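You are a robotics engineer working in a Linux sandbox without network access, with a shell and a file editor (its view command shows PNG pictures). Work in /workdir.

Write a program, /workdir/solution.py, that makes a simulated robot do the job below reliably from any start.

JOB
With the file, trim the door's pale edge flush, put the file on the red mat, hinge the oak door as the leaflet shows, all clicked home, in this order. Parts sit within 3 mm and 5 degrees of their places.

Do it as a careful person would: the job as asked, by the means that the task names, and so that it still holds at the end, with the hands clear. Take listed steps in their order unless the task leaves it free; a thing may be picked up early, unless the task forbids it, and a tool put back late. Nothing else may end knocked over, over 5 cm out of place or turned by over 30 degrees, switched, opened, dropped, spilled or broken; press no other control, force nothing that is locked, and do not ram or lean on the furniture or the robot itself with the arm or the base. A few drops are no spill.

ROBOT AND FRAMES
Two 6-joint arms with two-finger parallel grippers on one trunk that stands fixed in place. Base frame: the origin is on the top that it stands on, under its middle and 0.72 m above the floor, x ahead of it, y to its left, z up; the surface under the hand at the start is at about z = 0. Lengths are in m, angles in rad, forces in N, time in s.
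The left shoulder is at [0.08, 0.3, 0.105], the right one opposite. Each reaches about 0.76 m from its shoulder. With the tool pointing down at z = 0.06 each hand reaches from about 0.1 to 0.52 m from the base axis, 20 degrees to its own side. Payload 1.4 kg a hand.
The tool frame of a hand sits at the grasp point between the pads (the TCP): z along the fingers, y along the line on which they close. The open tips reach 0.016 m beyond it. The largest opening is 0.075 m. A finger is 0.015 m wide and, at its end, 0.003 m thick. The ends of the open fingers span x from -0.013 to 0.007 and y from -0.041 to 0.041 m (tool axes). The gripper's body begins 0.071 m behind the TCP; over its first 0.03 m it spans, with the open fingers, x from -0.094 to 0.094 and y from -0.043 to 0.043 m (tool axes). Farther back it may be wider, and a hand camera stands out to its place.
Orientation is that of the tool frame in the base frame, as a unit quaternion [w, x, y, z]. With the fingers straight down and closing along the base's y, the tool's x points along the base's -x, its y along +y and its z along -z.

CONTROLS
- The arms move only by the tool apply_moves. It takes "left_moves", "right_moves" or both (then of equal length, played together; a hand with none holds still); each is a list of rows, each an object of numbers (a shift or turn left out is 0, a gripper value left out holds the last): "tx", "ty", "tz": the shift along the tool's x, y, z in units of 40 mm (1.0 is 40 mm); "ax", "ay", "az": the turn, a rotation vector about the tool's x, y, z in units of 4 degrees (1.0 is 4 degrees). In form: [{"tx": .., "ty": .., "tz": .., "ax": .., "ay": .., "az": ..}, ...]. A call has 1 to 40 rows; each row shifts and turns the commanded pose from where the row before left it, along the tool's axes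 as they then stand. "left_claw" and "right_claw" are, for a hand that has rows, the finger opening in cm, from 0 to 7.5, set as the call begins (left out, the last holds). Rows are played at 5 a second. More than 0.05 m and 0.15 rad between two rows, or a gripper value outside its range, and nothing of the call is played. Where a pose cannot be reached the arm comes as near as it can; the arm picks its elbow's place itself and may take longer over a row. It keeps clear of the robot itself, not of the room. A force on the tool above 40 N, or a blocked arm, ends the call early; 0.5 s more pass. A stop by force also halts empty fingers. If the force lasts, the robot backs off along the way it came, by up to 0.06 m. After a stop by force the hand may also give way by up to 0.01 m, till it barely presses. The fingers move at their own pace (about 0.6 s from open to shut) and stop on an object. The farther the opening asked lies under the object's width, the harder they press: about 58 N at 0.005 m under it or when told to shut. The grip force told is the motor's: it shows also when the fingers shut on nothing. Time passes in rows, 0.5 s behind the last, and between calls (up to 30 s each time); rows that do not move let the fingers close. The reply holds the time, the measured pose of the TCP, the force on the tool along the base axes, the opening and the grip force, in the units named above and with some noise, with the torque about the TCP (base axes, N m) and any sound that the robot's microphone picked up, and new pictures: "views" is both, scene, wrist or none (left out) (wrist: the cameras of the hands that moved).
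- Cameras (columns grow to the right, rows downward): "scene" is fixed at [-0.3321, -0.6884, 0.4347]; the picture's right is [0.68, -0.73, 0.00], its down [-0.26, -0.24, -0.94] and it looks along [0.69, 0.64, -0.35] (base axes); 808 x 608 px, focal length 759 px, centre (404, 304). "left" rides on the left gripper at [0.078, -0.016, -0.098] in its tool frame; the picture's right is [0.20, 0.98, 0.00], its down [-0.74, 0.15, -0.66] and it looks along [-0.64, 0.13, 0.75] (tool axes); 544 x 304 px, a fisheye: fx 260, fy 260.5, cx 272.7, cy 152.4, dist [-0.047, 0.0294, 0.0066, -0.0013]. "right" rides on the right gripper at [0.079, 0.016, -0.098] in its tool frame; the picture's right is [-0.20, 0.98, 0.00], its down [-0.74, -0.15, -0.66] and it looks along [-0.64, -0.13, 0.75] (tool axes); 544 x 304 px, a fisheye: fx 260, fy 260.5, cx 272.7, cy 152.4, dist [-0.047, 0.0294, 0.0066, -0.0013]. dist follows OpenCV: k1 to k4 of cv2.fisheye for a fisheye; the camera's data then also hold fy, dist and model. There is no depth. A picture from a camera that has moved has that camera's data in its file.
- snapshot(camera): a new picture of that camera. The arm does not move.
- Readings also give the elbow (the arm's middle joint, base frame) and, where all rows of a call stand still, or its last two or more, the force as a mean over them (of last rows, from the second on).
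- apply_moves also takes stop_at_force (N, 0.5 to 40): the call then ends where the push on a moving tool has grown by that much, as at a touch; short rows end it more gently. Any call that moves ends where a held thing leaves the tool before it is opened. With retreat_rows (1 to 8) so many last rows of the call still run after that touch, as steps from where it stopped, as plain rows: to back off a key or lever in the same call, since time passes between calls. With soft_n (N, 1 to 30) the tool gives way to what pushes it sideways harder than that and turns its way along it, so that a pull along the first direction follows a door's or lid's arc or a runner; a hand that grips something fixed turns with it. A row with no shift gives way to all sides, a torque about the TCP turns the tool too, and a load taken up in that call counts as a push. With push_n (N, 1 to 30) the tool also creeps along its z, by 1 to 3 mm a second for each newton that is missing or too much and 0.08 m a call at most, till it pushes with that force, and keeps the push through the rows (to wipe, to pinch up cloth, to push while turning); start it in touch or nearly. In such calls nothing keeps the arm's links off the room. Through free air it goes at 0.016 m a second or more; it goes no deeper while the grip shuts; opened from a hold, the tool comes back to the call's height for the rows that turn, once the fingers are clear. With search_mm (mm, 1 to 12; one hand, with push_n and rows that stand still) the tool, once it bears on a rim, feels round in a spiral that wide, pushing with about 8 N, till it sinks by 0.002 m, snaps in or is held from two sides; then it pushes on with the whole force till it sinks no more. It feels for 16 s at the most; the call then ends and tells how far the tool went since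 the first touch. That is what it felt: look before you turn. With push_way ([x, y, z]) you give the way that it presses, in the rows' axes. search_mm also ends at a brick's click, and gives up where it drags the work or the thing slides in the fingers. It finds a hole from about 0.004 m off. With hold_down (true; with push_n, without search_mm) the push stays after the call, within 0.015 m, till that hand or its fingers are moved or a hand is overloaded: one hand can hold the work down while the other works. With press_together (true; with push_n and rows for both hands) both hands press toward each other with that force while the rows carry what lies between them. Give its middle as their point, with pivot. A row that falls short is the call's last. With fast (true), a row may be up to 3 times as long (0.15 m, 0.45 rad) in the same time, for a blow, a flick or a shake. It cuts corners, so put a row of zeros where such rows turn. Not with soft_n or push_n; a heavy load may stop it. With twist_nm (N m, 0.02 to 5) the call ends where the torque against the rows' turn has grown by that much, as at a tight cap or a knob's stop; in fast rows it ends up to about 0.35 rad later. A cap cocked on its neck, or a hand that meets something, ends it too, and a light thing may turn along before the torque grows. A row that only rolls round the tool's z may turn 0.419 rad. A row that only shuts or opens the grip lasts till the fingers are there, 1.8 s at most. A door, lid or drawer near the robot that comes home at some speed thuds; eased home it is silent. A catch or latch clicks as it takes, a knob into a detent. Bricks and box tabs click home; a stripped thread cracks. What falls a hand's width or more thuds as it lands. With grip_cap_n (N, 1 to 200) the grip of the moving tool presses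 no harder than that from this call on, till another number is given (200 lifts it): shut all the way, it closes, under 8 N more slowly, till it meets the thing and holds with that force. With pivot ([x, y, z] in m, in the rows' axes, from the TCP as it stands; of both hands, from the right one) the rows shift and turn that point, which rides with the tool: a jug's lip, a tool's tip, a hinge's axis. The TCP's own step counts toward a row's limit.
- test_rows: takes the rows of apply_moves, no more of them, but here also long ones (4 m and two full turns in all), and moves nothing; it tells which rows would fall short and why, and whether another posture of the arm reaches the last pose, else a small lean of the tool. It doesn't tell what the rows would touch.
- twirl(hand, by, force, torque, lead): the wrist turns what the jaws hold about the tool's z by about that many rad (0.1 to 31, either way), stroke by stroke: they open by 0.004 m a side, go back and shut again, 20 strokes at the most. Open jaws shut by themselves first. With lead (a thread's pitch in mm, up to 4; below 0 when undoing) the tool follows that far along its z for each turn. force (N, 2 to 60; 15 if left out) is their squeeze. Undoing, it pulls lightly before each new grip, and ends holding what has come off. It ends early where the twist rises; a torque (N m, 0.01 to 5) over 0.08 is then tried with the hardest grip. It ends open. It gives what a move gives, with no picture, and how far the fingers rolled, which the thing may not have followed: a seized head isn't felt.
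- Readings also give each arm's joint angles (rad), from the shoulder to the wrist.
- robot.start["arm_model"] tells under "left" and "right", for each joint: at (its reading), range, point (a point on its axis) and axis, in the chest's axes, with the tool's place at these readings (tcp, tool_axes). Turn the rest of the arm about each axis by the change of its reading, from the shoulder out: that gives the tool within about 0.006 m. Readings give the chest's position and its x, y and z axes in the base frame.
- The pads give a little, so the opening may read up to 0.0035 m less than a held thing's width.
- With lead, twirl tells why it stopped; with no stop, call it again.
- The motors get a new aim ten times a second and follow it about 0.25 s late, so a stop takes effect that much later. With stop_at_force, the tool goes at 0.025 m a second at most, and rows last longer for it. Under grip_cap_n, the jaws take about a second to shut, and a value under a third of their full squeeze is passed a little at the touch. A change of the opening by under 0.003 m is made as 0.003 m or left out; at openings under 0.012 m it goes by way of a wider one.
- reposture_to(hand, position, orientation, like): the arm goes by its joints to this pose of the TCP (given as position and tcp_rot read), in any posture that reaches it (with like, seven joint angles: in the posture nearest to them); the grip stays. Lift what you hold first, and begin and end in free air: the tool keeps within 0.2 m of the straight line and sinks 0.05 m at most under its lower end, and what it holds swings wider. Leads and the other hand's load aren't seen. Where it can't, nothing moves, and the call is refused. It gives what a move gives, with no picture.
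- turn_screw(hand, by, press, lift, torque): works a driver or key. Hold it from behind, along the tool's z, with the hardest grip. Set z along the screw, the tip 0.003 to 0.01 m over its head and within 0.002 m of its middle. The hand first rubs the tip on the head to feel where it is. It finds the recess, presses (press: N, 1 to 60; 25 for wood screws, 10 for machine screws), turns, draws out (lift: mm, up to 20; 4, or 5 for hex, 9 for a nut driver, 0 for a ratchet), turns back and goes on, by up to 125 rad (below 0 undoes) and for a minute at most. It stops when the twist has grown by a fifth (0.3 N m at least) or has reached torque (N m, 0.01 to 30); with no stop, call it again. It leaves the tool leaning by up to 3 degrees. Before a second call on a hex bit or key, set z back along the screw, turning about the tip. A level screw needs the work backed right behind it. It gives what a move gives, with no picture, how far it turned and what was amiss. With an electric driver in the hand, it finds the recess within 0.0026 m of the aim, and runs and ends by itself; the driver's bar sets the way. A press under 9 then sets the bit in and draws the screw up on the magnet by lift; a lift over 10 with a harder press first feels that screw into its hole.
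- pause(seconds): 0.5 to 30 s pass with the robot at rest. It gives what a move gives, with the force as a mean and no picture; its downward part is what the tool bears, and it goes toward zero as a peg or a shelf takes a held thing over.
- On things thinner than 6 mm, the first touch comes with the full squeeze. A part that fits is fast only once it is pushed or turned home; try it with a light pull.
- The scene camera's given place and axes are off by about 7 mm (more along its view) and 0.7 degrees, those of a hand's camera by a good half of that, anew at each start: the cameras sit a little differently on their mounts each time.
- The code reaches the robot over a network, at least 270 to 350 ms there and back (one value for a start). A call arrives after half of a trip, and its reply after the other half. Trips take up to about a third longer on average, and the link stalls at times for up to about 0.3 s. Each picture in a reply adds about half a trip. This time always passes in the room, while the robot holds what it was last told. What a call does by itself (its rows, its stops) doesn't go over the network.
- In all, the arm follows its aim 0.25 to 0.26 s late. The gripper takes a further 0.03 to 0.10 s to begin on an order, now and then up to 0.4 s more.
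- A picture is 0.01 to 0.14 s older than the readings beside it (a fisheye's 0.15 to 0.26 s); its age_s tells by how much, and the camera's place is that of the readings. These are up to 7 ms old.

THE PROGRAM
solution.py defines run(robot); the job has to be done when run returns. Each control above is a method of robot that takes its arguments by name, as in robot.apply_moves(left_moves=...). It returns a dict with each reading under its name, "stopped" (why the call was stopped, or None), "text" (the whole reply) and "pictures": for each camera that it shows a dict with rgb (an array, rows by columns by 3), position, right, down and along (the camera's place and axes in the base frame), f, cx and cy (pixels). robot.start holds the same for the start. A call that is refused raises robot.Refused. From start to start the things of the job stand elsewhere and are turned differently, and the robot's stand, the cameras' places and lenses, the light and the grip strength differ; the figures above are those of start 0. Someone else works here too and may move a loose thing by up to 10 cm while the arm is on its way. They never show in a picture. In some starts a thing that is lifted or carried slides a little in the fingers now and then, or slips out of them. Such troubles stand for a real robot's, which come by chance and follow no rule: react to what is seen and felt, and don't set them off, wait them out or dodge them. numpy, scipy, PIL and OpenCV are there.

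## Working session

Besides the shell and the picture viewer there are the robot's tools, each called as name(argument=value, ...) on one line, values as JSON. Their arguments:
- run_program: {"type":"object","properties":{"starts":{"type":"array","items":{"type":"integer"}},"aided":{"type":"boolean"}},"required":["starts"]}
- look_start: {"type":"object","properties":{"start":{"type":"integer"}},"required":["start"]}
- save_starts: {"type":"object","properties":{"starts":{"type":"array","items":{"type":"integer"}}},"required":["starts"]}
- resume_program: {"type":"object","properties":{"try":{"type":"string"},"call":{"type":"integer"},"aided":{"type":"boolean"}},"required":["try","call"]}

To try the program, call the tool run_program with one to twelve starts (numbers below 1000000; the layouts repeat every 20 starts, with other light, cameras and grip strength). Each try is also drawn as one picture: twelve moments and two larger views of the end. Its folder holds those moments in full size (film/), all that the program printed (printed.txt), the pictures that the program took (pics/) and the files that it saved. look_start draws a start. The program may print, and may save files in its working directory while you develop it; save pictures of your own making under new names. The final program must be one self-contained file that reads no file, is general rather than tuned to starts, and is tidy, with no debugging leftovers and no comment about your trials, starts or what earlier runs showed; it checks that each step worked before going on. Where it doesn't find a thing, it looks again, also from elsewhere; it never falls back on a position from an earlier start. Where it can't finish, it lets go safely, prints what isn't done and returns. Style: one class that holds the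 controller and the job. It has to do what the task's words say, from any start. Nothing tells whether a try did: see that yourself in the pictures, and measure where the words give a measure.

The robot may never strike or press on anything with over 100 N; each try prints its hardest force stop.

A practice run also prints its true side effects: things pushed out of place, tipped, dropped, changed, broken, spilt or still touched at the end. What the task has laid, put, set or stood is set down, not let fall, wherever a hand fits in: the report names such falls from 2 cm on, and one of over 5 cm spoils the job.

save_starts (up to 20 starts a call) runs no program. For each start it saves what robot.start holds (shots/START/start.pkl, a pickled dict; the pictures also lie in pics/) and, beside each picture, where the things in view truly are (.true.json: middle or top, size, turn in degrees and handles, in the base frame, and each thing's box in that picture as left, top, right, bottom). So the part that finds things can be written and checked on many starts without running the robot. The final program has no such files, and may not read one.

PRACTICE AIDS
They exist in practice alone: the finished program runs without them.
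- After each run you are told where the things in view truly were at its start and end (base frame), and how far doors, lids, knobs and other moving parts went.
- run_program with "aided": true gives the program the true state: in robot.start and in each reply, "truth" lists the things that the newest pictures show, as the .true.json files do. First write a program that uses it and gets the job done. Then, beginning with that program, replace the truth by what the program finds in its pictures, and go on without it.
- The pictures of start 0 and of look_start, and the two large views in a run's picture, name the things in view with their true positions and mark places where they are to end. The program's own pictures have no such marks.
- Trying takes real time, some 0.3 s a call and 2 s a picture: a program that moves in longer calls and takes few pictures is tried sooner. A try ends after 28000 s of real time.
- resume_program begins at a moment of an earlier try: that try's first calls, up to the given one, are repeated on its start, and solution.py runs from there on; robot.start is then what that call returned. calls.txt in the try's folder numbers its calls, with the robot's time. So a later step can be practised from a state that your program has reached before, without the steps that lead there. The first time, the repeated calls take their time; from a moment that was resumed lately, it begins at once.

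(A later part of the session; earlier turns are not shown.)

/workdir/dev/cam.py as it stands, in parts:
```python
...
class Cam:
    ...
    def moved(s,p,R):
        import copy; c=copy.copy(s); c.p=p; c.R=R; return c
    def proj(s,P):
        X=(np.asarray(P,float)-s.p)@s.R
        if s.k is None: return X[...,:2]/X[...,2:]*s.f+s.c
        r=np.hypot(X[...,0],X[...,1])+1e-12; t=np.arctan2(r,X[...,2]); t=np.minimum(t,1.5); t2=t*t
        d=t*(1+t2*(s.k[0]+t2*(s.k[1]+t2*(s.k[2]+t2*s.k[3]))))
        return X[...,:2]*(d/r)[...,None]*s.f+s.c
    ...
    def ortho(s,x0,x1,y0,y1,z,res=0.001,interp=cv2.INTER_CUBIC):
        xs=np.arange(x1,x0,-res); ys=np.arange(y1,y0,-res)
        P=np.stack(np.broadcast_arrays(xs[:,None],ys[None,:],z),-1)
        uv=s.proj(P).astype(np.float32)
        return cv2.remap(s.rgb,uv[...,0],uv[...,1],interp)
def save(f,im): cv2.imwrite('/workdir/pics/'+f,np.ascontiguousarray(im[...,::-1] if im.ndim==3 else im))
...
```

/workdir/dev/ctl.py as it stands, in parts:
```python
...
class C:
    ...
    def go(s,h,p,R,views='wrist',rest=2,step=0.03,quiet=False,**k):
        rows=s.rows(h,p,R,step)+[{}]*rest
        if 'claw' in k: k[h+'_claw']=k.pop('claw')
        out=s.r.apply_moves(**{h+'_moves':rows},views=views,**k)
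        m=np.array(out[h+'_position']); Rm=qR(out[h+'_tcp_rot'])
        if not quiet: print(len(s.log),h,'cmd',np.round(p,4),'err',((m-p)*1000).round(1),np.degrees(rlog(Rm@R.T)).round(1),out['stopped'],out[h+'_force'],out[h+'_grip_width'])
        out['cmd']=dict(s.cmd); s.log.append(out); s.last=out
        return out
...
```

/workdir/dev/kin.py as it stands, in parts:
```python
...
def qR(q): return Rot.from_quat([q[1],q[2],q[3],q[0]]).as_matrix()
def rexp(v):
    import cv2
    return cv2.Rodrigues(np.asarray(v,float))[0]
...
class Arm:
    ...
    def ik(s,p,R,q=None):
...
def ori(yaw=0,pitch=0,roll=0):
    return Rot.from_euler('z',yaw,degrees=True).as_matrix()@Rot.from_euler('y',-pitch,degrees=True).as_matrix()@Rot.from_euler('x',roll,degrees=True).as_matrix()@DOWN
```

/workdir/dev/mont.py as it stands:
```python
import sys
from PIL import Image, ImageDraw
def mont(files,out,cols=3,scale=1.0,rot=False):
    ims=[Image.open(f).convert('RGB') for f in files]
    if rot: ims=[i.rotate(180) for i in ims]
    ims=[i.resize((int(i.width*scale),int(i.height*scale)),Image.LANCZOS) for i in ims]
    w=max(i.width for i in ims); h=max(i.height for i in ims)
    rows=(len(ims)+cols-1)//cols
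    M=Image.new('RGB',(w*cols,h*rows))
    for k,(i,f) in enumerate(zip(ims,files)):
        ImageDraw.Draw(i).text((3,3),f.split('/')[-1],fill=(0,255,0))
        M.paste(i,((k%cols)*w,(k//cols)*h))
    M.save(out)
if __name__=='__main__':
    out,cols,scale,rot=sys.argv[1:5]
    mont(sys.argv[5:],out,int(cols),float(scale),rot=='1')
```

View /workdir/pics/a.png

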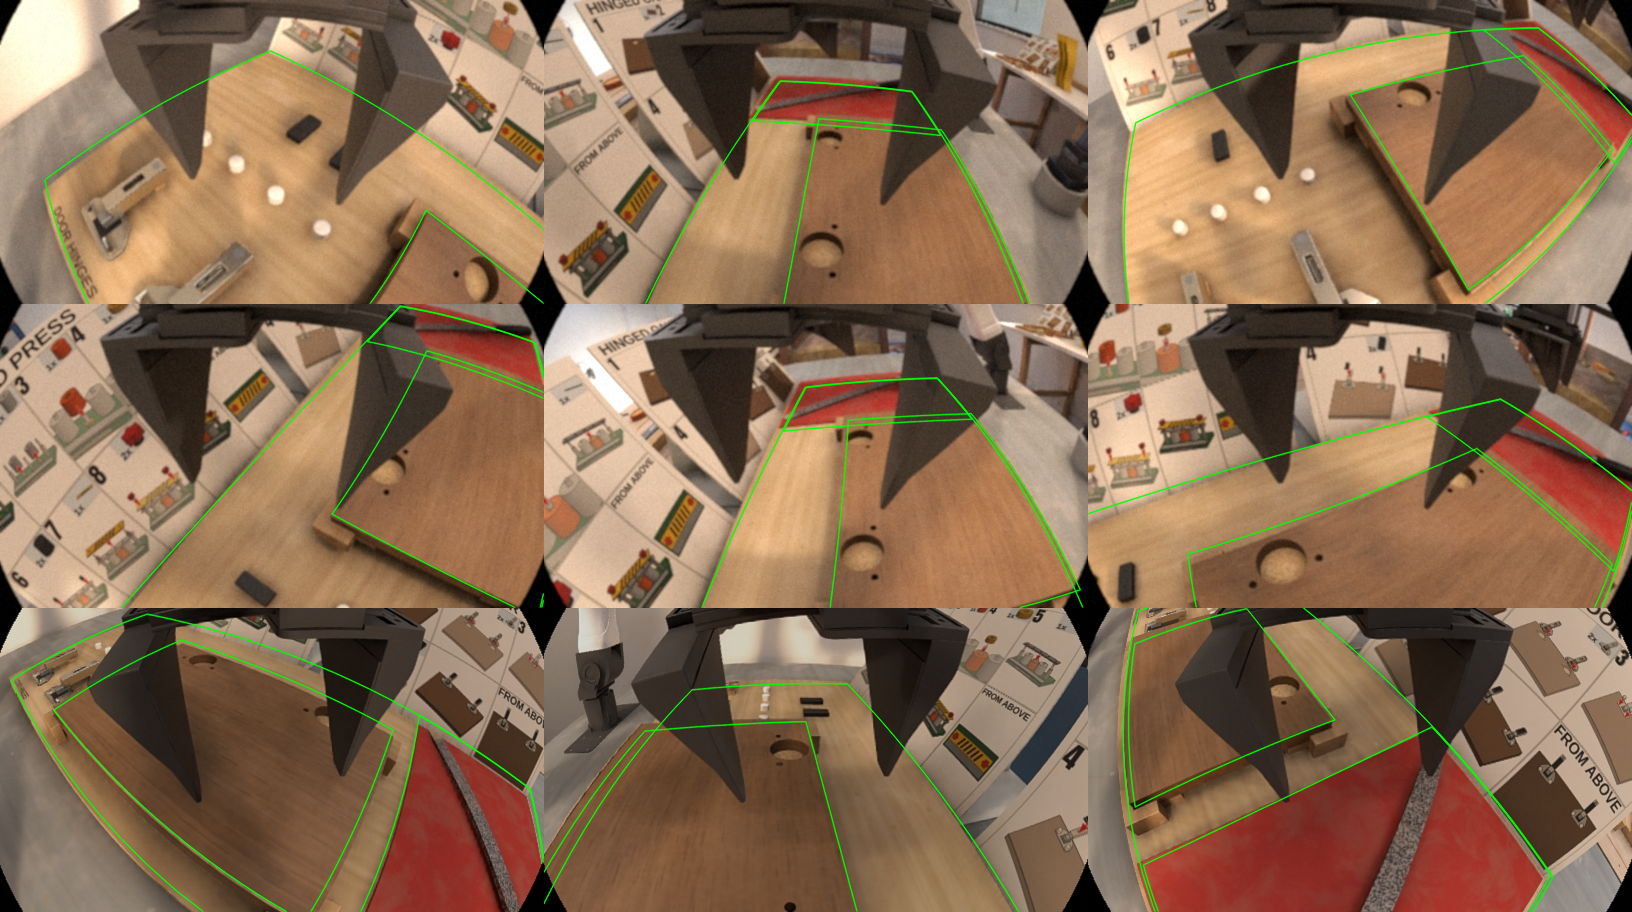

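```bash
cd /workdir/dev; cat > trk0.py <<'EOF'
from cam import *
from scipy import ndimage as ndi
def fingermask(cam):
    g=cv2.GaussianBlur(cam.rgb,(0,0),1.0).astype(float)
    mx=g.max(2); mn=g.min(2)
    m=((mx<115)&((mx-mn)<0.3*mx+4)).astype(np.uint8)
    m=cv2.morphologyEx(m,cv2.MORPH_OPEN,np.ones((3,3),np.uint8))
    n,l=cv2.connectedComponents(m)
    keep=np.unique(l[-3,150:400]); keep=keep[keep>0]
    return np.isin(l,keep)
def vignette(cam):
    v,u=np.mgrid[:304,:544]; return np.hypot(u-cam.c[0],v-cam.c[1])>268
def seg(a,b,step=0.006):
    a=np.array(a,float);b=np.array(b,float); n=int(np.linalg.norm(b-a)/step); t=(np.arange(n)+.5)/n
    return a+t[:,None]*(b-a), np.tile((b-a)/np.linalg.norm(b-a),(n,1))
def ring(c,r,n):
    a=np.arange(n)*2*np.pi/n; return np.c_[c[0]+r*np.cos(a),c[1]+r*np.sin(a),np.full(n,c[2])], np.c_[-np.sin(a),np.cos(a),0*a]
def boxhit(o,P,lo,hi):
    d=P-o
    with np.errstate(all='ignore'):
        t0=(np.array(lo)-o)/d; t1=(np.array(hi)-o)/d
    a=np.minimum(t0,t1).max(1); b=np.maximum(t0,t1).min(1)
    return (a<b)&(a<0.985)&(b>0)
def model(b,campos,G):
    bx,by=b; E=[]; lab=[]
    def add(e,l,hide=False):
        P,T=e
        if hide:
            ok=~boxhit(campos,P,[bx-.165,by-.165,0.0],[bx+.065,by+.165,.056]); P,T=P[ok],T[ok]
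        E.append((P,T)); lab.extend([l]*len(P))
    x0,x1,y0,y1=bx-.15,bx+.05,by-.15,by+.15
    add(seg([x1,y0+.002,.05],[x1,y1-.002,.05],.004),'dfar'); add(seg([x0+.002,y0,.05],[x1,y0,.05],.004),'dright'); add(seg([x0+.002,y1,.05],[x1,y1,.05],.004),'dleft')
    if 'cup' in G:
        for sg in(1,-1):
            add(ring([bx+G['cup'][0],by+sg*G['cup'][1],.05],G['cup'][2],24),'cup')
            for s2 in (1,-1): add(ring([bx+G['hole'][0],by+sg*G['cup'][1]+s2*G['hole'][1],.05],G['hole'][2],8),'hole')
    zb=G['zb']; x0,x1,y0,y1=bx-.175,bx+.175,by-.43,by+.43
    add(seg([x1,by-.18,zb],[x1,y1,zb]),'bfar',True)
    if campos[1]<y1: add(seg([x0,y1,zb],[x1,y1,zb]),'bleft',True)
    if campos[0]>x0: add(seg([x0,by-.18,zb],[x0,y1,zb]),'bnear',True)
    x0,x1,y0,y1=bx-.17,bx+.17,by-.305-.118,by-.305+.118
    for k,(p,q) in enumerate([((x0,y0),(x1,y0)),((x0,y1),(x1,y1)),((x0,y0),(x0,y1)),((x1,y0),(x1,y1))]): add(seg([*p,.021],[*q,.021]),'mat%d'%k,True)
    return np.vstack([e[0] for e in E]),np.vstack([e[1] for e in E]),np.array(lab)
def search(cam,img,bad,P,T,reach):
    uv=cam.proj(P); t=cam.proj(P+T*1e-4)-uv; t/=np.linalg.norm(t,axis=1)[:,None]+1e-12; n=np.c_[-t[:,1],t[:,0]]
    s=np.arange(-reach-1,reach+1.01,0.5)
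    pts=(uv[:,None]+s[None,:,None]*n[:,None]).astype(np.float32)
    prof=sum(cv2.remap(img,pts[...,0]+np.float32(k*t[:,:1]),pts[...,1]+np.float32(k*t[:,1:]),cv2.INTER_LINEAR) for k in(-1,0,1))/3
    b=cv2.remap(bad.astype(np.uint8),pts[...,0],pts[...,1],cv2.INTER_NEAREST,borderValue=1)>0
    g=np.linalg.norm(prof[:,2:]-prof[:,:-2],axis=2); g[b[:,1:-1]]=0
    i=np.clip((g*np.exp(-0.5*(s[1:-1]/reach)**2)).argmax(1),1,g.shape[1]-2); r=np.arange(len(P))
    a,c,d=g[r,i-1],g[r,i],g[r,i+1]
    off=s[1:-1][i]+0.5*np.clip(0.5*(a-d)/np.minimum(a-2*c+d,-1e-9),-1,1)
    ok=(c>2.5)&(a>0)&(d>0)&(c>=a)&(c>=d)&~b[:,len(s)//2]&(((P-cam.p)@cam.R[:,2])>0.02)
    return uv+off[:,None]*n,n,ok,c
def fit(cam,b,G,reaches=(14,10,6,4,3,2.5)):
    img=cv2.GaussianBlur(cam.rgb.astype(np.float32),(0,0),0.7)
    bad=cv2.dilate(fingermask(cam).astype(np.uint8),np.ones((7,7),np.uint8)).astype(bool)|vignette(cam)
    bad[:2]=bad[-2:]=True
    c0=cam; x=np.zeros(6); W0=np.r_[[1/0.02]*3,[1/0.1]*3]
    mk=lambda x:c0.moved(c0.p+x[:3],rexp(x[3:])@c0.R)
    for reach in reaches:
        c=mk(x); P,T,lab=model(b,c.p,G); m,n,ok,st=search(c,img,bad,P,T,reach)
        P,m,n,lab,T=P[ok],m[ok],n[ok],lab[ok],T[ok]
        for it in range(5):
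            f=lambda x:((mk(x).proj(P)-m)*n).sum(1)
            r=f(x); J=np.array([(f(x+1e-6*e)-r)/1e-6 for e in np.eye(6)]).T
            w=1/(1+(r/(reach/5))**2)
            H=J.T@(J*w[:,None])+np.diag(W0**2); x=x-np.linalg.solve(H,J.T@(w*r)+W0**2*x)
    return mk(x),dict(P=P,T=T,m=m,n=n,lab=lab,r=r,w=w,H=H,x=x)
EOF
python3 -c "
from trk0 import *
L=pickle.load(open('../runs/004_start26/log.pkl','rb'))
G=dict(zb=.018); b=np.array([.369,.03]); acc=[];wt=[]; acc2=[]; wt2=[]
for i,o in enumerate(L[1:]):
    if not o['pictures']: continue
    h=list(o['pictures'])[0]; c=Cam(o['pictures'][h]); c2,I=fit(c,b,G)
    sd=np.sqrt(np.diag(np.linalg.inv(I['H'])))
    if i<14: print(i,h,len(I['r']),np.median(abs(I['r'])).round(2),(I['x'][:3]*1e3).round(1),np.degrees(I['x'][3:]).round(1),(sd[:3]*1e3).round(1))
    if sd[:3].max()<0.002:
        c3=c2.moved(c2.p,c2.R); c3.rgb=(~(cv2.dilate(fingermask(c).astype(np.uint8),np.ones((7,7),np.uint8))>0)&~vignette(c)).astype(np.float32)
        for A,W,box in ((acc,wt,(b[0]-.02,b[0]+.07,b[1]-.17,b[1]+.17,.05,.00025)),(acc2,wt2,(b[0]-.2,b[0]+.2,b[1]+.12,b[1]+.46,.018,.0005))):
            A.append(c2.ortho(*box).astype(float))
            xs=np.arange(box[1],box[0],-box[5]); ys=np.arange(box[3],box[2],-box[5]); d2=(xs[:,None]-c2.p[0])**2+(ys[None]-c2.p[1])**2+(c2.p[2]-box[4])**2
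            W.append(c3.ortho(*box,interp=cv2.INTER_LINEAR)/d2**3)
f=lambda A,W:(sum(a*w[...,None] for a,w in zip(A,W))/(sum(W)[...,None]+1e-9)).astype(np.uint8)
a=f(acc,wt); save('a.png',np.vstack([a,np.pad(f(acc2,wt2),((0,0),(0,a.shape[1]-acc2[0].shape[1]),(0,0)))]))
"
```

```text
0 left 94 0.06 [-2.9 -1.3 -0.6] [ 1.2  0.7 -1. ] [ 7.1  4.6 16.3]
1 left 188 0.28 [-16.5  17.6  15.1] [ 2.  -2.1 -0.2] [0.6 1.  1.1]
2 left 319 0.1 [-0.1  1.6  1.1] [ 1.2 -0.3 -1.4] [0.5 0.2 0.3]
3 left 307 0.09 [0.  3.2 0.6] [ 2.1 -0.9 -0.9] [0.5 0.5 0.5]
4 left 143 0.07 [0.3 1.4 2.4] [ 1.3 -0.  -1.1] [2.1 0.2 1.2]
5 left 251 0.11 [1.9 3.6 0.5] [ 1.7 -1.  -0.7] [1.1 0.2 0.8]
6 left 268 0.12 [ 3.3  4.7 -9.6] [ 2.8 -0.6 -0.4] [0.6 0.5 0.3]
7 left 206 0.18 [-20.8   1.3   8.8] [ 2.4 -3.2  0.1] [0.6 0.4 1.4]
8 left 203 0.1 [-3.   1.3 -2. ] [ 2.   0.2 -1. ] [1.  0.5 0.7]
9 left 138 0.18 [ 2.6  1.7 -1.5] [ 0.9 -0.7 -1. ] [0.4 1.3 1.6]
10 left 172 0.16 [ 1.7 -1.6 -4.7] [ 2.  -0.9 -0.9] [0.5 0.6 0.4]
11 left 228 0.07 [ 1.5 -1.1 -0.1] [ 2.  -0.9 -1. ] [0.5 0.5 0.6]
12 left 193 0.1 [ 0.5 -0.1  0. ] [ 1.4 -0.6 -1.2] [0.5 0.2 0.5]
13 left 169 0.07 [-6.3  1.   4.2] [ 1.5  0.8 -1.2] [1.7 0.5 2.5]
```

View /workdir/pics/a.png

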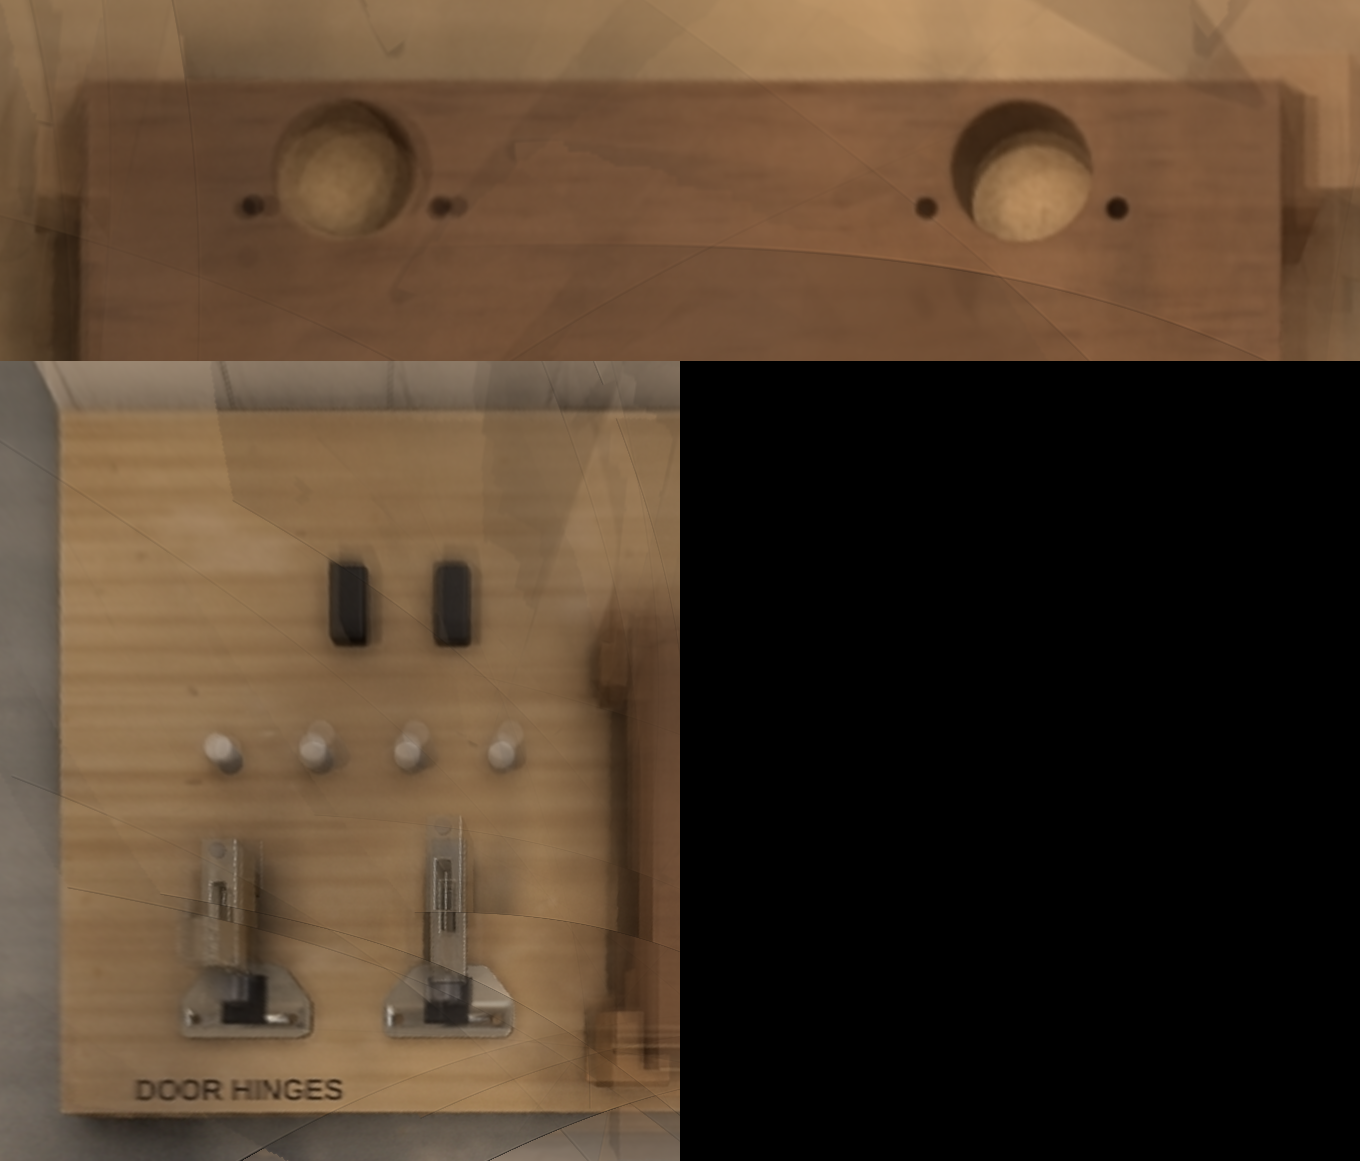

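```bash
cd /workdir/dev; cat > t1.py <<'EOF'
from trk0 import *
from scipy.optimize import least_squares
G=dict(zb=.019,cup=(.0275,.085,.0178),hole=(.018,.024,.0027))
out={}
for run,b in (('004_start26',(.369,.03)),('004_start6',(.369,.03)),('004_start1',(.319,-.02))):
    L=pickle.load(open(f'../runs/{run}/log.pkl','rb')); b=np.array(b); V=[]
    for i,o in enumerate(L[1:]):
        if not o['pictures']: continue
        h=list(o['pictures'])[0]; c=Cam(o['pictures'][h]); c2,I=fit(c,b,G); I.update(h=h,c=c,c2=c2,o={k:v for k,v in o.items() if k!='pictures'},i=i+1)
        V.append(I)
    out[run]=(V,{k:v for k,v in L[0].items() if k!='pictures'},b)
    # geometry: offsets per label (in-plane normal, z)
    labs=['cupx','cupy','cupr','holex','holey','holer','zb','bfar','bleft','bnear','zm','mat0','mat1','mat2','mat3','dfar','dleft','dright']
    A=np.zeros((len(labs),len(labs))); B=np.zeros(len(labs))
    for I in V:
        if np.median(abs(I['r']))>0.25: continue
        P,T,lab,n,c=I['P'],I['T'],I['lab'],I['n'],I['c2']; N=np.cross(T,[0,0,1.]); sg=np.sign(P[:,1]-b[1])
        D=np.zeros((len(labs),len(P),3)); ex,ey,ez=np.eye(3)
        def put(k,m,v): D[labs.index(k)][m]=v[m] if np.ndim(v)==2 else v
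        put('cupx',lab=='cup',ex); put('cupy',lab=='cup',sg[:,None]*ey); put('cupr',lab=='cup',N)
        put('holex',lab=='hole',ex); put('holey',lab=='hole',np.sign(P[:,1]-b[1]-sg*.085)[:,None]*ey); put('holer',lab=='hole',N)
        put('zb',np.char.startswith(lab,'b'),ez); put('zm',np.char.startswith(lab,'m'),ez)
        for k,v in dict(bfar=ex,bleft=ey,bnear=ex,mat0=ey,mat1=ey,mat2=ex,mat3=ex,dfar=ex,dleft=ey,dright=ey).items(): put(k,lab==k,v)
        u=c.proj(P); Jg=np.array([((c.proj(P+1e-6*d)-u)*n).sum(1)/1e-6 for d in D]).T
        Jc=np.array([((c.moved(c.p+1e-6*e[:3],rexp(1e-6*e[3:])@c.R).proj(P)-u)*n).sum(1)/1e-6 for e in np.eye(6)]).T
        w=I['w']; Hc=Jc.T@(Jc*w[:,None])+np.eye(6)*100; K=Jg-Jc@np.linalg.solve(Hc,Jc.T@(Jg*w[:,None]))
        A+=K.T@(K*w[:,None]); B+=K.T@(w*I['r'])
    pr=np.array([1e7 if l[0]!='d' else 1e12 for l in labs])*0.01
    print(run,dict(zip(labs,(-np.linalg.solve(A+np.diag(pr),B)*1e3).round(2).tolist())))
pickle.dump(out,open('fits.pkl','wb'))
EOF
python3 t1.py
```

```text
004_start26 {'cupx': -0.01, 'cupy': -0.01, 'cupr': -0.21, 'holex': 0.03, 'holey': -0.03, 'holer': -0.14, 'zb': -1.19, 'bfar': 0.65, 'bleft': 0.93, 'bnear': 0.07, 'zm': -0.71, 'mat0': -0.09, 'mat1': 0.24, 'mat2': 0.21, 'mat3': 0.66, 'dfar': -0.0, 'dleft': 0.0, 'dright': 0.0}
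004_start6 {'cupx': -0.01, 'cupy': -0.02, 'cupr': -0.29, 'holex': 0.09, 'holey': -0.03, 'holer': -0.15, 'zb': -0.87, 'bfar': 0.08, 'bleft': 0.23, 'bnear': -0.09, 'zm': -0.91, 'mat0': 0.35, 'mat1': 0.38, 'mat2': 0.31, 'mat3': 0.66, 'dfar': -0.0, 'dleft': 0.0, 'dright': 0.0}
004_start1 {'cupx': -0.06, 'cupy': -0.01, 'cupr': -0.22, 'holex': 0.01, 'holey': -0.01, 'holer': -0.15, 'zb': -0.92, 'bfar': 0.34, 'bleft': 0.39, 'bnear': -0.04, 'zm': -0.94, 'mat0': -0.15, 'mat1': 0.38, 'mat2': 0.24, 'mat3': 0.76, 'dfar': -0.0, 'dleft': 0.0, 'dright': 0.0}
```

```bash
cd /workdir/dev; sed -i 's/zb=.019,cup=(.0275,.085,.0178),hole=(.018,.024,.0027)/zb=.018,cup=(.0275,.085,.0176),hole=(.018,.024,.00255)/' t1.py; sed -i 's/\[\*p,.021\],\[\*q,.021\]/[*p,.0205],[*q,.0205]/' trk0.py; python3 t1.py > /dev/null; cat > t2.py <<'EOF'
from trk0 import *
from scipy.optimize import least_squares
np.set_printoptions(linewidth=200,suppress=True,precision=2)
out=pickle.load(open('fits.pkl','rb'))
def gravity(arm,q):
    p,R,J,A,P=arm.fk(q,True)
    pts=[(P[1]+P[2])/2,(P[2]+P[3])/2,(P[3]+P[4])/2,P[4],P[5]+R[:,2]*0.02]; ms=[1.47,.98,.47,.4,.6]
    tau=np.zeros(6)
    for k,(c,m) in enumerate(zip(pts,ms)):
        for j in range(k+2): tau[j]+=A[j]@np.cross(c-P[j],[0,0,-9.81*m])
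    return tau
if __name__=='__main__':
  for run,(V,st,b) in out.items():
    for h in('left','right'):
        arm=Arm(st,h); W=[]; qp=arm.at
        for I in V:
            if I['h']!=h: continue
            q=np.array(I['o'][h+'_joint angles'])[arm.idx]; I['q']=q; I['dq']=np.sign(q-qp); qp=q
            if np.median(abs(I['r']))>0.25: continue
            p,R,J,A,P=arm.fk(q,True); c=I['c']
            I['J']=np.vstack([np.cross(A,c.p-P).T,A.T]); I['Jm']=np.block([[R,np.zeros((3,3))],[np.zeros((3,3)),R]]); I['tau']=gravity(arm,q)
            C=np.linalg.inv(I['H'])*0.5**2+np.diag([.0002]*3+[.001]*3)**2
            I['L']=np.linalg.cholesky(np.linalg.inv(C)).T; W.append(I)
        print(run,h,len(W))
        for name in ['mount','off','off+g','off+g+bl']:
            def F(I):
                B=[I['Jm']]; pr=[.004]*3+[.01]*3
                if 'off' in name: B+=[I['J']]; pr+=[.03]*6
                if '+g' in name: B+=[(I['J']*I['tau'])[:,1:5]]; pr+=[.01,.01,.03,.03]
                if '+bl' in name: B+=[I['J']*I['dq']]; pr+=[.01]*6
                return np.hstack(B),np.array(pr)
            w=np.ones(len(W))
            for it in range(8):
                A=np.vstack([I['L']@F(I)[0]*np.sqrt(wi) for I,wi in zip(W,w)]); y=np.concatenate([I['L']@I['x']*np.sqrt(wi) for I,wi in zip(W,w)]); pr=F(W[0])[1]
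                x=np.linalg.solve(A.T@A+np.diag(pr**-2.),A.T@y)
                r=np.array([I['L']@(I['x']-F(I)[0]@x) for I in W]); ch=np.sqrt((r**2).mean(1)); w=1/(1+(ch/np.median(ch)/1.5)**4)
            e=np.array([I['x']-F(I)[0]@x for I in W])
            print('  ',name.ljust(9),'chi %.2f'%np.median(ch),'mm',np.median(abs(e[:,:3]),0)*1e3,'deg',np.degrees(np.median(abs(e[:,3:]),0)))
        print('     mount',x[:3]*1e3,np.degrees(x[3:6]),'off',np.degrees(x[6:12]),'g',np.degrees(x[12:16]),'bl',np.degrees(x[16:]))
EOF
python3 t2.py
```

```text
004_start26 left 24
   mount     chi 5.50 mm [1.29 0.83 1.31] deg [0.42 0.53 0.11]
   off       chi 3.99 mm [1.16 0.61 0.91] deg [0.26 0.12 0.12]
   off+g     chi 3.26 mm [1.09 0.72 0.7 ] deg [0.24 0.17 0.11]
   off+g+bl  chi 2.73 mm [0.94 0.45 0.88] deg [0.13 0.14 0.1 ]
     mount [ 2.36 -1.1  -0.12] [-0.61 -0.05  0.01] off [ 0.23  0.73 -3.68  0.54  1.03 -1.02] g [-0.02  0.61  0.29 -4.32] bl [-0.14 -0.04 -0.02 -0.03 -0.23 -0.06]
004_start26 right 16
   mount     chi 9.21 mm [2.34 1.08 2.36] deg [0.87 0.61 0.18]
   off       chi 3.16 mm [0.6  1.02 0.58] deg [0.17 0.12 0.13]
   off+g     chi 2.36 mm [0.7  0.75 0.33] deg [0.12 0.18 0.13]
   off+g+bl  chi 2.62 mm [0.71 0.95 0.37] deg [0.1  0.12 0.06]
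     mount [-3.23 -4.56  1.39] [ 0.28 -0.44  0.32] off [ 1.44 -0.99  3.95 -2.25  2.76  0.5 ] g [ 0.06 -0.46  0.6   0.04] bl [-0.15 -0.05 -0.03  0.   -0.11  0.05]
004_start6 left 23
   mount     chi 4.83 mm [0.86 1.09 0.76] deg [0.36 0.5  0.12]
   off       chi 4.05 mm [0.87 1.02 0.78] deg [0.21 0.12 0.1 ]
   off+g     chi 3.25 mm [0.98 0.87 0.64] deg [0.18 0.16 0.11]
   off+g+bl  chi 2.65 mm [0.87 0.42 0.69] deg [0.14 0.17 0.15]
     mount [-6.44 -2.77  1.43] [-0.49  0.08  0.27] off [ 0.15  0.84 -3.43  0.57  0.93 -1.18] g [-0.03  0.57  0.37 -2.78] bl [-0.19 -0.04 -0.04 -0.03 -0.17 -0.05]
004_start6 right 23
   mount     chi 9.74 mm [1.2  0.92 3.08] deg [1.04 0.79 0.18]
   off       chi 2.82 mm [0.71 0.73 0.57] deg [0.13 0.11 0.13]
   off+g     chi 2.55 mm [0.52 0.62 0.37] deg [0.11 0.14 0.13]
   off+g+bl  chi 2.36 mm [0.59 0.8  0.38] deg [0.1  0.1  0.08]
     mount [ 0.65  0.97 -2.43] [-0.32 -0.28  0.29] off [ 1.43 -0.99  3.02 -2.4   2.67  0.81] g [ 0.06 -0.26  0.53 -0.41] bl [-0.11 -0.03 -0.01  0.   -0.1   0.01]
004_start1 left 22
   mount     chi 5.98 mm [1.17 0.96 0.9 ] deg [0.45 0.51 0.15]
   off       chi 3.30 mm [0.64 0.89 0.57] deg [0.15 0.12 0.13]
   off+g     chi 2.38 mm [0.54 0.65 0.66] deg [0.12 0.12 0.13]
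   off+g+bl  chi 2.25 mm [0.42 0.53 0.61] deg [0.13 0.09 0.06]
     mount [-4.96 -1.4   1.85] [ 0.02 -0.03  0.13] off [-0.22  0.49 -4.51  1.06  0.49 -0.85] g [ 0.    0.76  0.69 -0.18] bl [-0.13  0.    0.03  0.02 -0.06 -0.  ]
004_start1 right 23
   mount     chi 6.00 mm [2.52 1.03 1.56] deg [0.46 0.36 0.19]
   off       chi 3.94 mm [0.88 0.9  0.61] deg [0.28 0.19 0.19]
   off+g     chi 3.75 mm [0.94 1.05 0.56] deg [0.24 0.17 0.19]
   off+g+bl  chi 3.34 mm [0.95 0.86 0.57] deg [0.3  0.14 0.09]
     mount [ 0.12 -0.21 -2.43] [ 0.21 -0.08 -0.31] off [ 1.01  0.3   0.23 -1.62  1.3  -1.29] g [-0.03  0.11  0.31  0.43] bl [-0.13 -0.01 -0.01  0.06 -0.01  0.05]
```

```bash
cd /workdir/dev; cat > t3.py <<'EOF'
from trk0 import *
np.set_printoptions(linewidth=200,suppress=True,precision=2)
out=pickle.load(open('fits.pkl','rb'))
for run,(V,st,b) in out.items():
    for h in('left','right'):
        arm=Arm(st,h); qp=arm.at; E=[];D=[]
        for I in V:
            if I['h']!=h: continue
            o=I['o']; q=np.array(o[h+'_joint angles'])[arm.idx]; qc,e=arm.ik(*o['cmd'][h],q); qm,e=arm.ik(np.array(o[h+'_position']),qR(o[h+'_tcp_rot']),q)
            E.append(qm-qc); D.append(np.sign(q-qp)); qp=q
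        E=np.degrees(E);D=np.array(D)
        print(run,h,'signed',(E*D).mean(0),'mean',E.mean(0),'sd',(E-D*(E*D).mean(0)).std(0))
EOF
python3 t3.py
cd ..; cat > solution.py <<'EOF'
import sys; sys.path.insert(0,'/workdir/dev')
from ctl import *
def run(robot):
    c=C(robot)
    p=np.array([.33,.1,.16]); R=ori(-30,0)
    c.go('left',p,R,views='none')
    a=c.arm['left']
    def show():
        o=c.last; q=np.array(o['left_joint angles'])[a.idx]; qc,_=a.ik(*c.cmd['left'],q); qm,_=a.ik(np.array(o['left_position']),qR(o['left_tcp_rot']),q)
        print(np.round((c.cmd['left'][0]-p)*1e3,1),np.round((np.array(o['left_position'])-p)*1e3,1),np.degrees(qm-qc).round(2),o['left_mean force'])
    show(); c.go('left',p,R,views='none',rest=10,quiet=True); show()
    for ax in (0,1,2):
        for d in [1,2,3,4,3,2,1,0]:
            c.go('left',p+np.eye(3)[ax]*d*1e-3,R,views='none',quiet=True); show()
    # dither
    for amp in (.004,.002):
        c.go('left',p+.02,R,views='none',quiet=True)
        rows=[]
        for k in range(6): rows+=c.rows('left',p+np.array([1,1,1])*amp*(-1)**k*(1-k/6),R)
        robot.apply_moves(left_moves=rows); c.go('left',p,R,views='none',quiet=True); show()
    c.go('right',[.33,-.3,.16],ori(0,0,0),views='none')
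    c.go('right',[.33,-.06,.13],ori(90,35),views='none')
    c.go('left',[.33,.03,.15],ori(0,0),views='none')
    for w,yaw in ((7.5,0),(4,0),(1.3,0),(0,0),(0,-60),(4,-90),(7.5,-90)):
        c.go('left',[.33,.03,.15],ori(yaw,0),claw=w,rest=6,quiet=True)
        c.log.append(robot.snapshot(camera='right'))
    print({k:type(v) for k,v in c.log[-1].items()})
    c.save()
EOF
```

```text
004_start26 left signed [-0.12 -0.5  -0.39 -0.24 -0.31 -0.16] mean [ 0.09 -0.05  0.18 -0.12  0.18  0.24] sd [0.2  0.36 0.39 0.25 0.22 0.25]
004_start26 right signed [-0.15 -0.48 -0.31 -0.15 -0.38 -0.26] mean [ 0.05 -0.04  0.24 -0.22  0.06  0.01] sd [0.09 0.38 0.45 0.37 0.18 0.16]
004_start6 left signed [-0.21 -0.6  -0.45 -0.28 -0.33 -0.19] mean [ 0.08  0.    0.11 -0.09  0.14  0.2 ] sd [0.25 0.38 0.49 0.3  0.23 0.38]
004_start6 right signed [-0.14 -0.49 -0.34 -0.17 -0.32 -0.29] mean [ 0.05 -0.06  0.13 -0.19  0.05  0.  ] sd [0.2  0.41 0.59 0.4  0.24 0.19]
004_start1 left signed [-0.13 -0.39 -0.36 -0.15 -0.24 -0.26] mean [ 0.    0.08 -0.15  0.16  0.17  0.18] sd [0.17 0.27 0.31 0.24 0.26 0.27]
004_start1 right signed [-0.16 -0.38 -0.36 -0.15 -0.2  -0.31] mean [ 0.03 -0.15  0.31 -0.21  0.   -0.08] sd [0.08 0.36 0.4  0.28 0.19 0.24]
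```

run_program(starts=[26])

```text
start 26: the program crashed; ended at 3 s after 1 calls; force stops 0; side effects: none; picture: runs/005_start26/film.png
truly, at the start (base frame, m): file middle [0.369, -0.275, 0.028], turned 30.0 degrees; small oak door middle [0.319, 0.03, 0.041], turned -90.0 degrees; red mat top [0.369, -0.275, 0.021], turned -90.0 degrees; cup hinge middle [0.275, 0.265, 0.023], turned -90.0 degrees; cup hinge middle [0.275, 0.365, 0.023], turned -90.0 degrees; expanding pin middle [0.369, 0.24, 0.017], turned -90.0 degrees; expanding pin middle [0.369, 0.285, 0.017], turned -90.0 degrees; arm cover middle [0.444, 0.265, 0.019], turned -90.0 degrees; expanding pin middle [0.369, 0.33, 0.017], turned -90.0 degrees; expanding pin middle [0.369, 0.375, 0.017], turned -90.0 degrees; arm cover middle [0.444, 0.315, 0.019], turned -90.0 degrees; press leaflet middle [0.644, 0.255, 0.133], turned -90.0 degrees; hinge leaflet middle [0.644, -0.195, 0.133], turned -90.0 degrees; door job board middle [0.369, 0.03, 0.021], turned -90.0 degrees
truly, at the end (base frame, m): file middle [0.369, -0.275, 0.028], turned 30.0 degrees; small oak door middle [0.319, 0.03, 0.041], turned -90.0 degrees; red mat top [0.369, -0.275, 0.021], turned -90.0 degrees; cup hinge middle [0.275, 0.265, 0.023], turned -90.0 degrees; cup hinge middle [0.275, 0.365, 0.023], turned -90.0 degrees; expanding pin middle [0.369, 0.24, 0.017], turned -90.0 degrees; expanding pin middle [0.369, 0.285, 0.017], turned -90.0 degrees; arm cover middle [0.444, 0.265, 0.019], turned -90.0 degrees; expanding pin middle [0.369, 0.33, 0.017], turned -90.0 degrees; expanding pin middle [0.369, 0.375, 0.017], turned -90.0 degrees; arm cover middle [0.444, 0.315, 0.019], turned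 -90.0 degrees; door job board middle [0.369, 0.03, 0.021], turned -90.0 degrees; hinge leaflet middle [0.644, -0.195, 0.133], turned -90.0 degrees; press leaflet middle [0.644, 0.255, 0.133], turned -90.0 degrees
1 left cmd [0.33 0.1  0.16] err [ 1.6  8.7 -2.8] [-0.6 -0.3  1. ] None [-1.4, -0.3, -1.9] 0.075
Traceback (most recent call last):
  File "solution.py", line 11, in run
    show(); c.go('left',p,R,views='none',rest=10,quiet=True); show()
    ~~~~^^
  File "solution.py", line 10, in show
    print(np.round((c.cmd['left'][0]-p)*1e3,1),np.round((np.array(o['left_position'])-p)*1e3,1),np.degrees(qm-qc).round(2),o['left_mean force'])
                                                                                                                           ~^^^^^^^^^^^^^^^^^^^
KeyError: 'left_mean force'
```

```bash
cd /workdir; sed -i "s/o\['left_mean force'\]/o.get('left_mean force')/" solution.py
```

```text
(no output)
```

run_program(starts=[26], aided=true)

```text
start 26: the program ran to its end; ended at 77 s after 49 calls; force stops 0; side effects: none; picture: runs/006_start26/film.png
truly, at the start (base frame, m): file middle [0.369, -0.275, 0.028], turned 30.0 degrees; small oak door middle [0.319, 0.03, 0.041], turned -90.0 degrees; red mat top [0.369, -0.275, 0.021], turned -90.0 degrees; cup hinge middle [0.275, 0.265, 0.023], turned -90.0 degrees; cup hinge middle [0.275, 0.365, 0.023], turned -90.0 degrees; expanding pin middle [0.369, 0.24, 0.017], turned -90.0 degrees; expanding pin middle [0.369, 0.285, 0.017], turned -90.0 degrees; arm cover middle [0.444, 0.265, 0.019], turned -90.0 degrees; expanding pin middle [0.369, 0.33, 0.017], turned -90.0 degrees; expanding pin middle [0.369, 0.375, 0.017], turned -90.0 degrees; arm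 cover middle [0.444, 0.315, 0.019], turned -90.0 degrees; press leaflet middle [0.644, 0.255, 0.133], turned -90.0 degrees; hinge leaflet middle [0.644, -0.195, 0.133], turned -90.0 degrees; door job board middle [0.369, 0.03, 0.021], turned -90.0 degrees
truly, at the end (base frame, m): file middle [0.369, -0.275, 0.028], turned 30.0 degrees; small oak door middle [0.319, 0.03, 0.041], turned -90.0 degrees; red mat top [0.369, -0.275, 0.021], turned -90.0 degrees; cup hinge middle [0.275, 0.265, 0.023], turned -90.0 degrees; cup hinge middle [0.275, 0.365, 0.023], turned -90.0 degrees; expanding pin middle [0.369, 0.24, 0.017], turned -90.0 degrees; expanding pin middle [0.369, 0.285, 0.017], turned -90.0 degrees; arm cover middle [0.444, 0.265, 0.019], turned -90.0 degrees; expanding pin middle [0.369, 0.33, 0.017], turned -90.0 degrees; expanding pin middle [0.369, 0.375, 0.017], turned -90.0 degrees; arm cover middle [0.444, 0.315, 0.019], turned -90.0 degrees; door job board middle [0.369, 0.03, 0.021], turned -90.0 degrees; hinge leaflet middle [0.644, -0.195, 0.133], turned -90.0 degrees; press leaflet middle [0.644, 0.255, 0.133], turned -90.0 degrees

[3. 0. 0.] [ 3.5  8.7 -2.4] [-1.37 -2.15  3.6  -0.44 -0.24 -0.08] [-0.87, 0.48, -0.81]
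[4. 0. 0.] [ 4.   8.9 -3.1] [-1.35 -2.33  4.04 -0.58 -0.24 -0.06] [-1.37, 0.61, -0.36]
[3. 0. 0.] [ 3.9  8.8 -3. ] [-1.42 -2.11  3.68 -0.56 -0.24 -0.13] [-0.5, 0.15, -0.3]
[2. 0. 0.] [ 3.7  8.3 -3.1] [-1.43 -1.75  3.19 -0.43 -0.28 -0.25] [0.17, 0.29, 0.05]
[1. 0. 0.] [ 3.7  8.3 -3. ] [-1.52 -1.52  2.83 -0.41 -0.28 -0.34] [0.56, -0.4, 0.52]
[0. 0. 0.] [ 3.2  7.9 -3.2] [-1.51 -1.36  2.64 -0.48 -0.28 -0.34] [0.46, -0.37, 0.33]
[0. 1. 0.] [ 3.3  8.3 -3.2] [-1.45 -1.24  2.45 -0.49 -0.28 -0.27] [0.86, -0.28, 0.17]
[0. 2. 0.] [ 3.6  8.8 -3.2] [-1.43 -1.09  2.24 -0.5  -0.28 -0.14] [0.36, -0.5, 0.7]
[0. 3. 0.] [ 2.2 10.5 -5.6] [-1.34 -0.92  2.66 -0.51 -0.15 -0.05] [0.96, -0.5, 0.7]
[0. 4. 0.] [ 2.4 11.4 -5.9] [-1.37 -0.76  2.51 -0.48 -0.18 -0.08] [1.55, -0.76, 0.68]
[0. 3. 0.] [ 2.  11.1 -5.9] [-1.41 -0.95  2.79 -0.5  -0.18 -0.23] [0.15, -0.05, 0.06]
[0. 2. 0.] [ 2.  11.1 -5.8] [-1.53 -1.1   2.99 -0.47 -0.18 -0.35] [0.22, -0.12, -0.25]
[0. 1. 0.] [ 1.7 10.6 -5.7] [-1.56 -1.25  3.18 -0.45 -0.18 -0.39] [-0.16, 0.12, -0.51]
[0. 0. 0.] [ 1.5  9.7 -5.6] [-1.52 -1.42  3.39 -0.52 -0.15 -0.48] [-0.7, 0.72, -0.57]
[0. 0. 1.] [ 1.6  9.6 -5.1] [-1.52 -1.43  3.53 -0.38 -0.15 -0.48] [-0.6, 0.51, -0.92]
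[0. 0. 2.] [ 1.6  9.8 -5.1] [-1.54 -1.52  3.91 -0.39 -0.15 -0.5 ] [-0.35, 0.25, -0.84]
[0. 0. 3.] [ 1.8  9.5 -4.4] [-1.55 -1.74  4.26 -0.5  -0.18 -0.4 ] [-0.68, 0.29, -0.61]
[0. 0. 4.] [ 1.3  9.3 -4.1] [-1.48 -1.87  4.63 -0.46 -0.18 -0.31] [0.17, -0.15, -0.32]
[0. 0. 3.] [ 1.8  9.  -4.1] [-1.49 -1.65  4.06 -0.39 -0.18 -0.31] [1.03, -0.63, 0.63]
[0. 0. 2.] [ 1.8  9.  -4.1] [-1.49 -1.58  3.72 -0.39 -0.18 -0.31] [0.6, -0.25, 0.22]
[0. 0. 1.] [ 1.3  9.6 -4.2] [-1.54 -1.6   3.54 -0.36 -0.22 -0.36] [-0.59, 0.33, -0.55]
[0. 0. 0.] [ 1.3  9.5 -4.1] [-1.53 -1.51  3.15 -0.33 -0.22 -0.35] [-0.9, 0.31, -0.59]
[0. 0. 0.] [-16.2 -10.3 -26.3] [ 2.54 -2.57  9.83 -5.56 -0.14  3.72] [0.52, 0.03, 0.02]
[0. 0. 0.] [-16.2 -10.2 -25.8] [ 2.54 -2.57  9.71 -5.45 -0.14  3.58] [0.79, -0.94, 0.08]
31 right cmd [ 0.33 -0.3   0.16] err [ 2.2  1.9 -1.8] [ 0.2  0.2 -0.2] None [0.6, 0.7, -0.1] 0.075
32 right cmd [ 0.33 -0.06  0.13] err [-0.8 -3.4  0.2] [-0.4  0.1 -0.3] None [-0.3, -0.6, 0.4] 0.075
33 left cmd [0.33 0.03 0.15] err [-14.2  -1.9 -20.5] [-0.6 -0.3 -1.1] None [-1.7, 1.1, -0.9] 0.075
{'stopped': <class 'NoneType'>, 'text': <class 'str'>, 'taken': <class 'str'>, 'truth': <class 'list'>, 'pictures': <class 'dict'>}
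```

```bash
cd /workdir; R=$(ls -d runs/*start26 | tail -1); head -14 $R/printed.txt; P=($(ls $R/pics/0[0-9][1-9]_*.png $R/pics/0[1-9]0_*.png| sort)); python3 dev/mont.py pics/a.png 4 0.85 1 ${P[@]}
```

```text
1 left cmd [0.33 0.1  0.16] err [ 1.6  8.7 -2.8] [-0.6 -0.3  1. ] None [-1.4, -0.3, -1.9] 0.075
[0. 0. 0.] [ 1.6  8.7 -2.8] [-1.46 -1.8   3.17 -0.58 -0.28 -0.42] None
[0. 0. 0.] [ 1.6  8.9 -2.7] [-1.5  -1.82  3.19 -0.57 -0.28 -0.32] [-0.36, 0.34, -0.06]
[1. 0. 0.] [ 1.8  9.1 -2.7] [-1.46 -2.03  3.49 -0.56 -0.28 -0.28] [-1.31, 1.03, -0.42]
[2. 0. 0.] [ 3.4  8.7 -2.4] [-1.45 -1.95  3.3  -0.45 -0.24 -0.16] [-1.29, 0.75, -0.69]
[3. 0. 0.] [ 3.5  8.7 -2.4] [-1.37 -2.15  3.6  -0.44 -0.24 -0.08] [-0.87, 0.48, -0.81]
[4. 0. 0.] [ 4.   8.9 -3.1] [-1.35 -2.33  4.04 -0.58 -0.24 -0.06] [-1.37, 0.61, -0.36]
[3. 0. 0.] [ 3.9  8.8 -3. ] [-1.42 -2.11  3.68 -0.56 -0.24 -0.13] [-0.5, 0.15, -0.3]
[2. 0. 0.] [ 3.7  8.3 -3.1] [-1.43 -1.75  3.19 -0.43 -0.28 -0.25] [0.17, 0.29, 0.05]
[1. 0. 0.] [ 3.7  8.3 -3. ] [-1.52 -1.52  2.83 -0.41 -0.28 -0.34] [0.56, -0.4, 0.52]
[0. 0. 0.] [ 3.2  7.9 -3.2] [-1.51 -1.36  2.64 -0.48 -0.28 -0.34] [0.46, -0.37, 0.33]
[0. 1. 0.] [ 3.3  8.3 -3.2] [-1.45 -1.24  2.45 -0.49 -0.28 -0.27] [0.86, -0.28, 0.17]
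[0. 2. 0.] [ 3.6  8.8 -3.2] [-1.43 -1.09  2.24 -0.5  -0.28 -0.14] [0.36, -0.5, 0.7]
[0. 3. 0.] [ 2.2 10.5 -5.6] [-1.34 -0.92  2.66 -0.51 -0.15 -0.05] [0.96, -0.5, 0.7]
```

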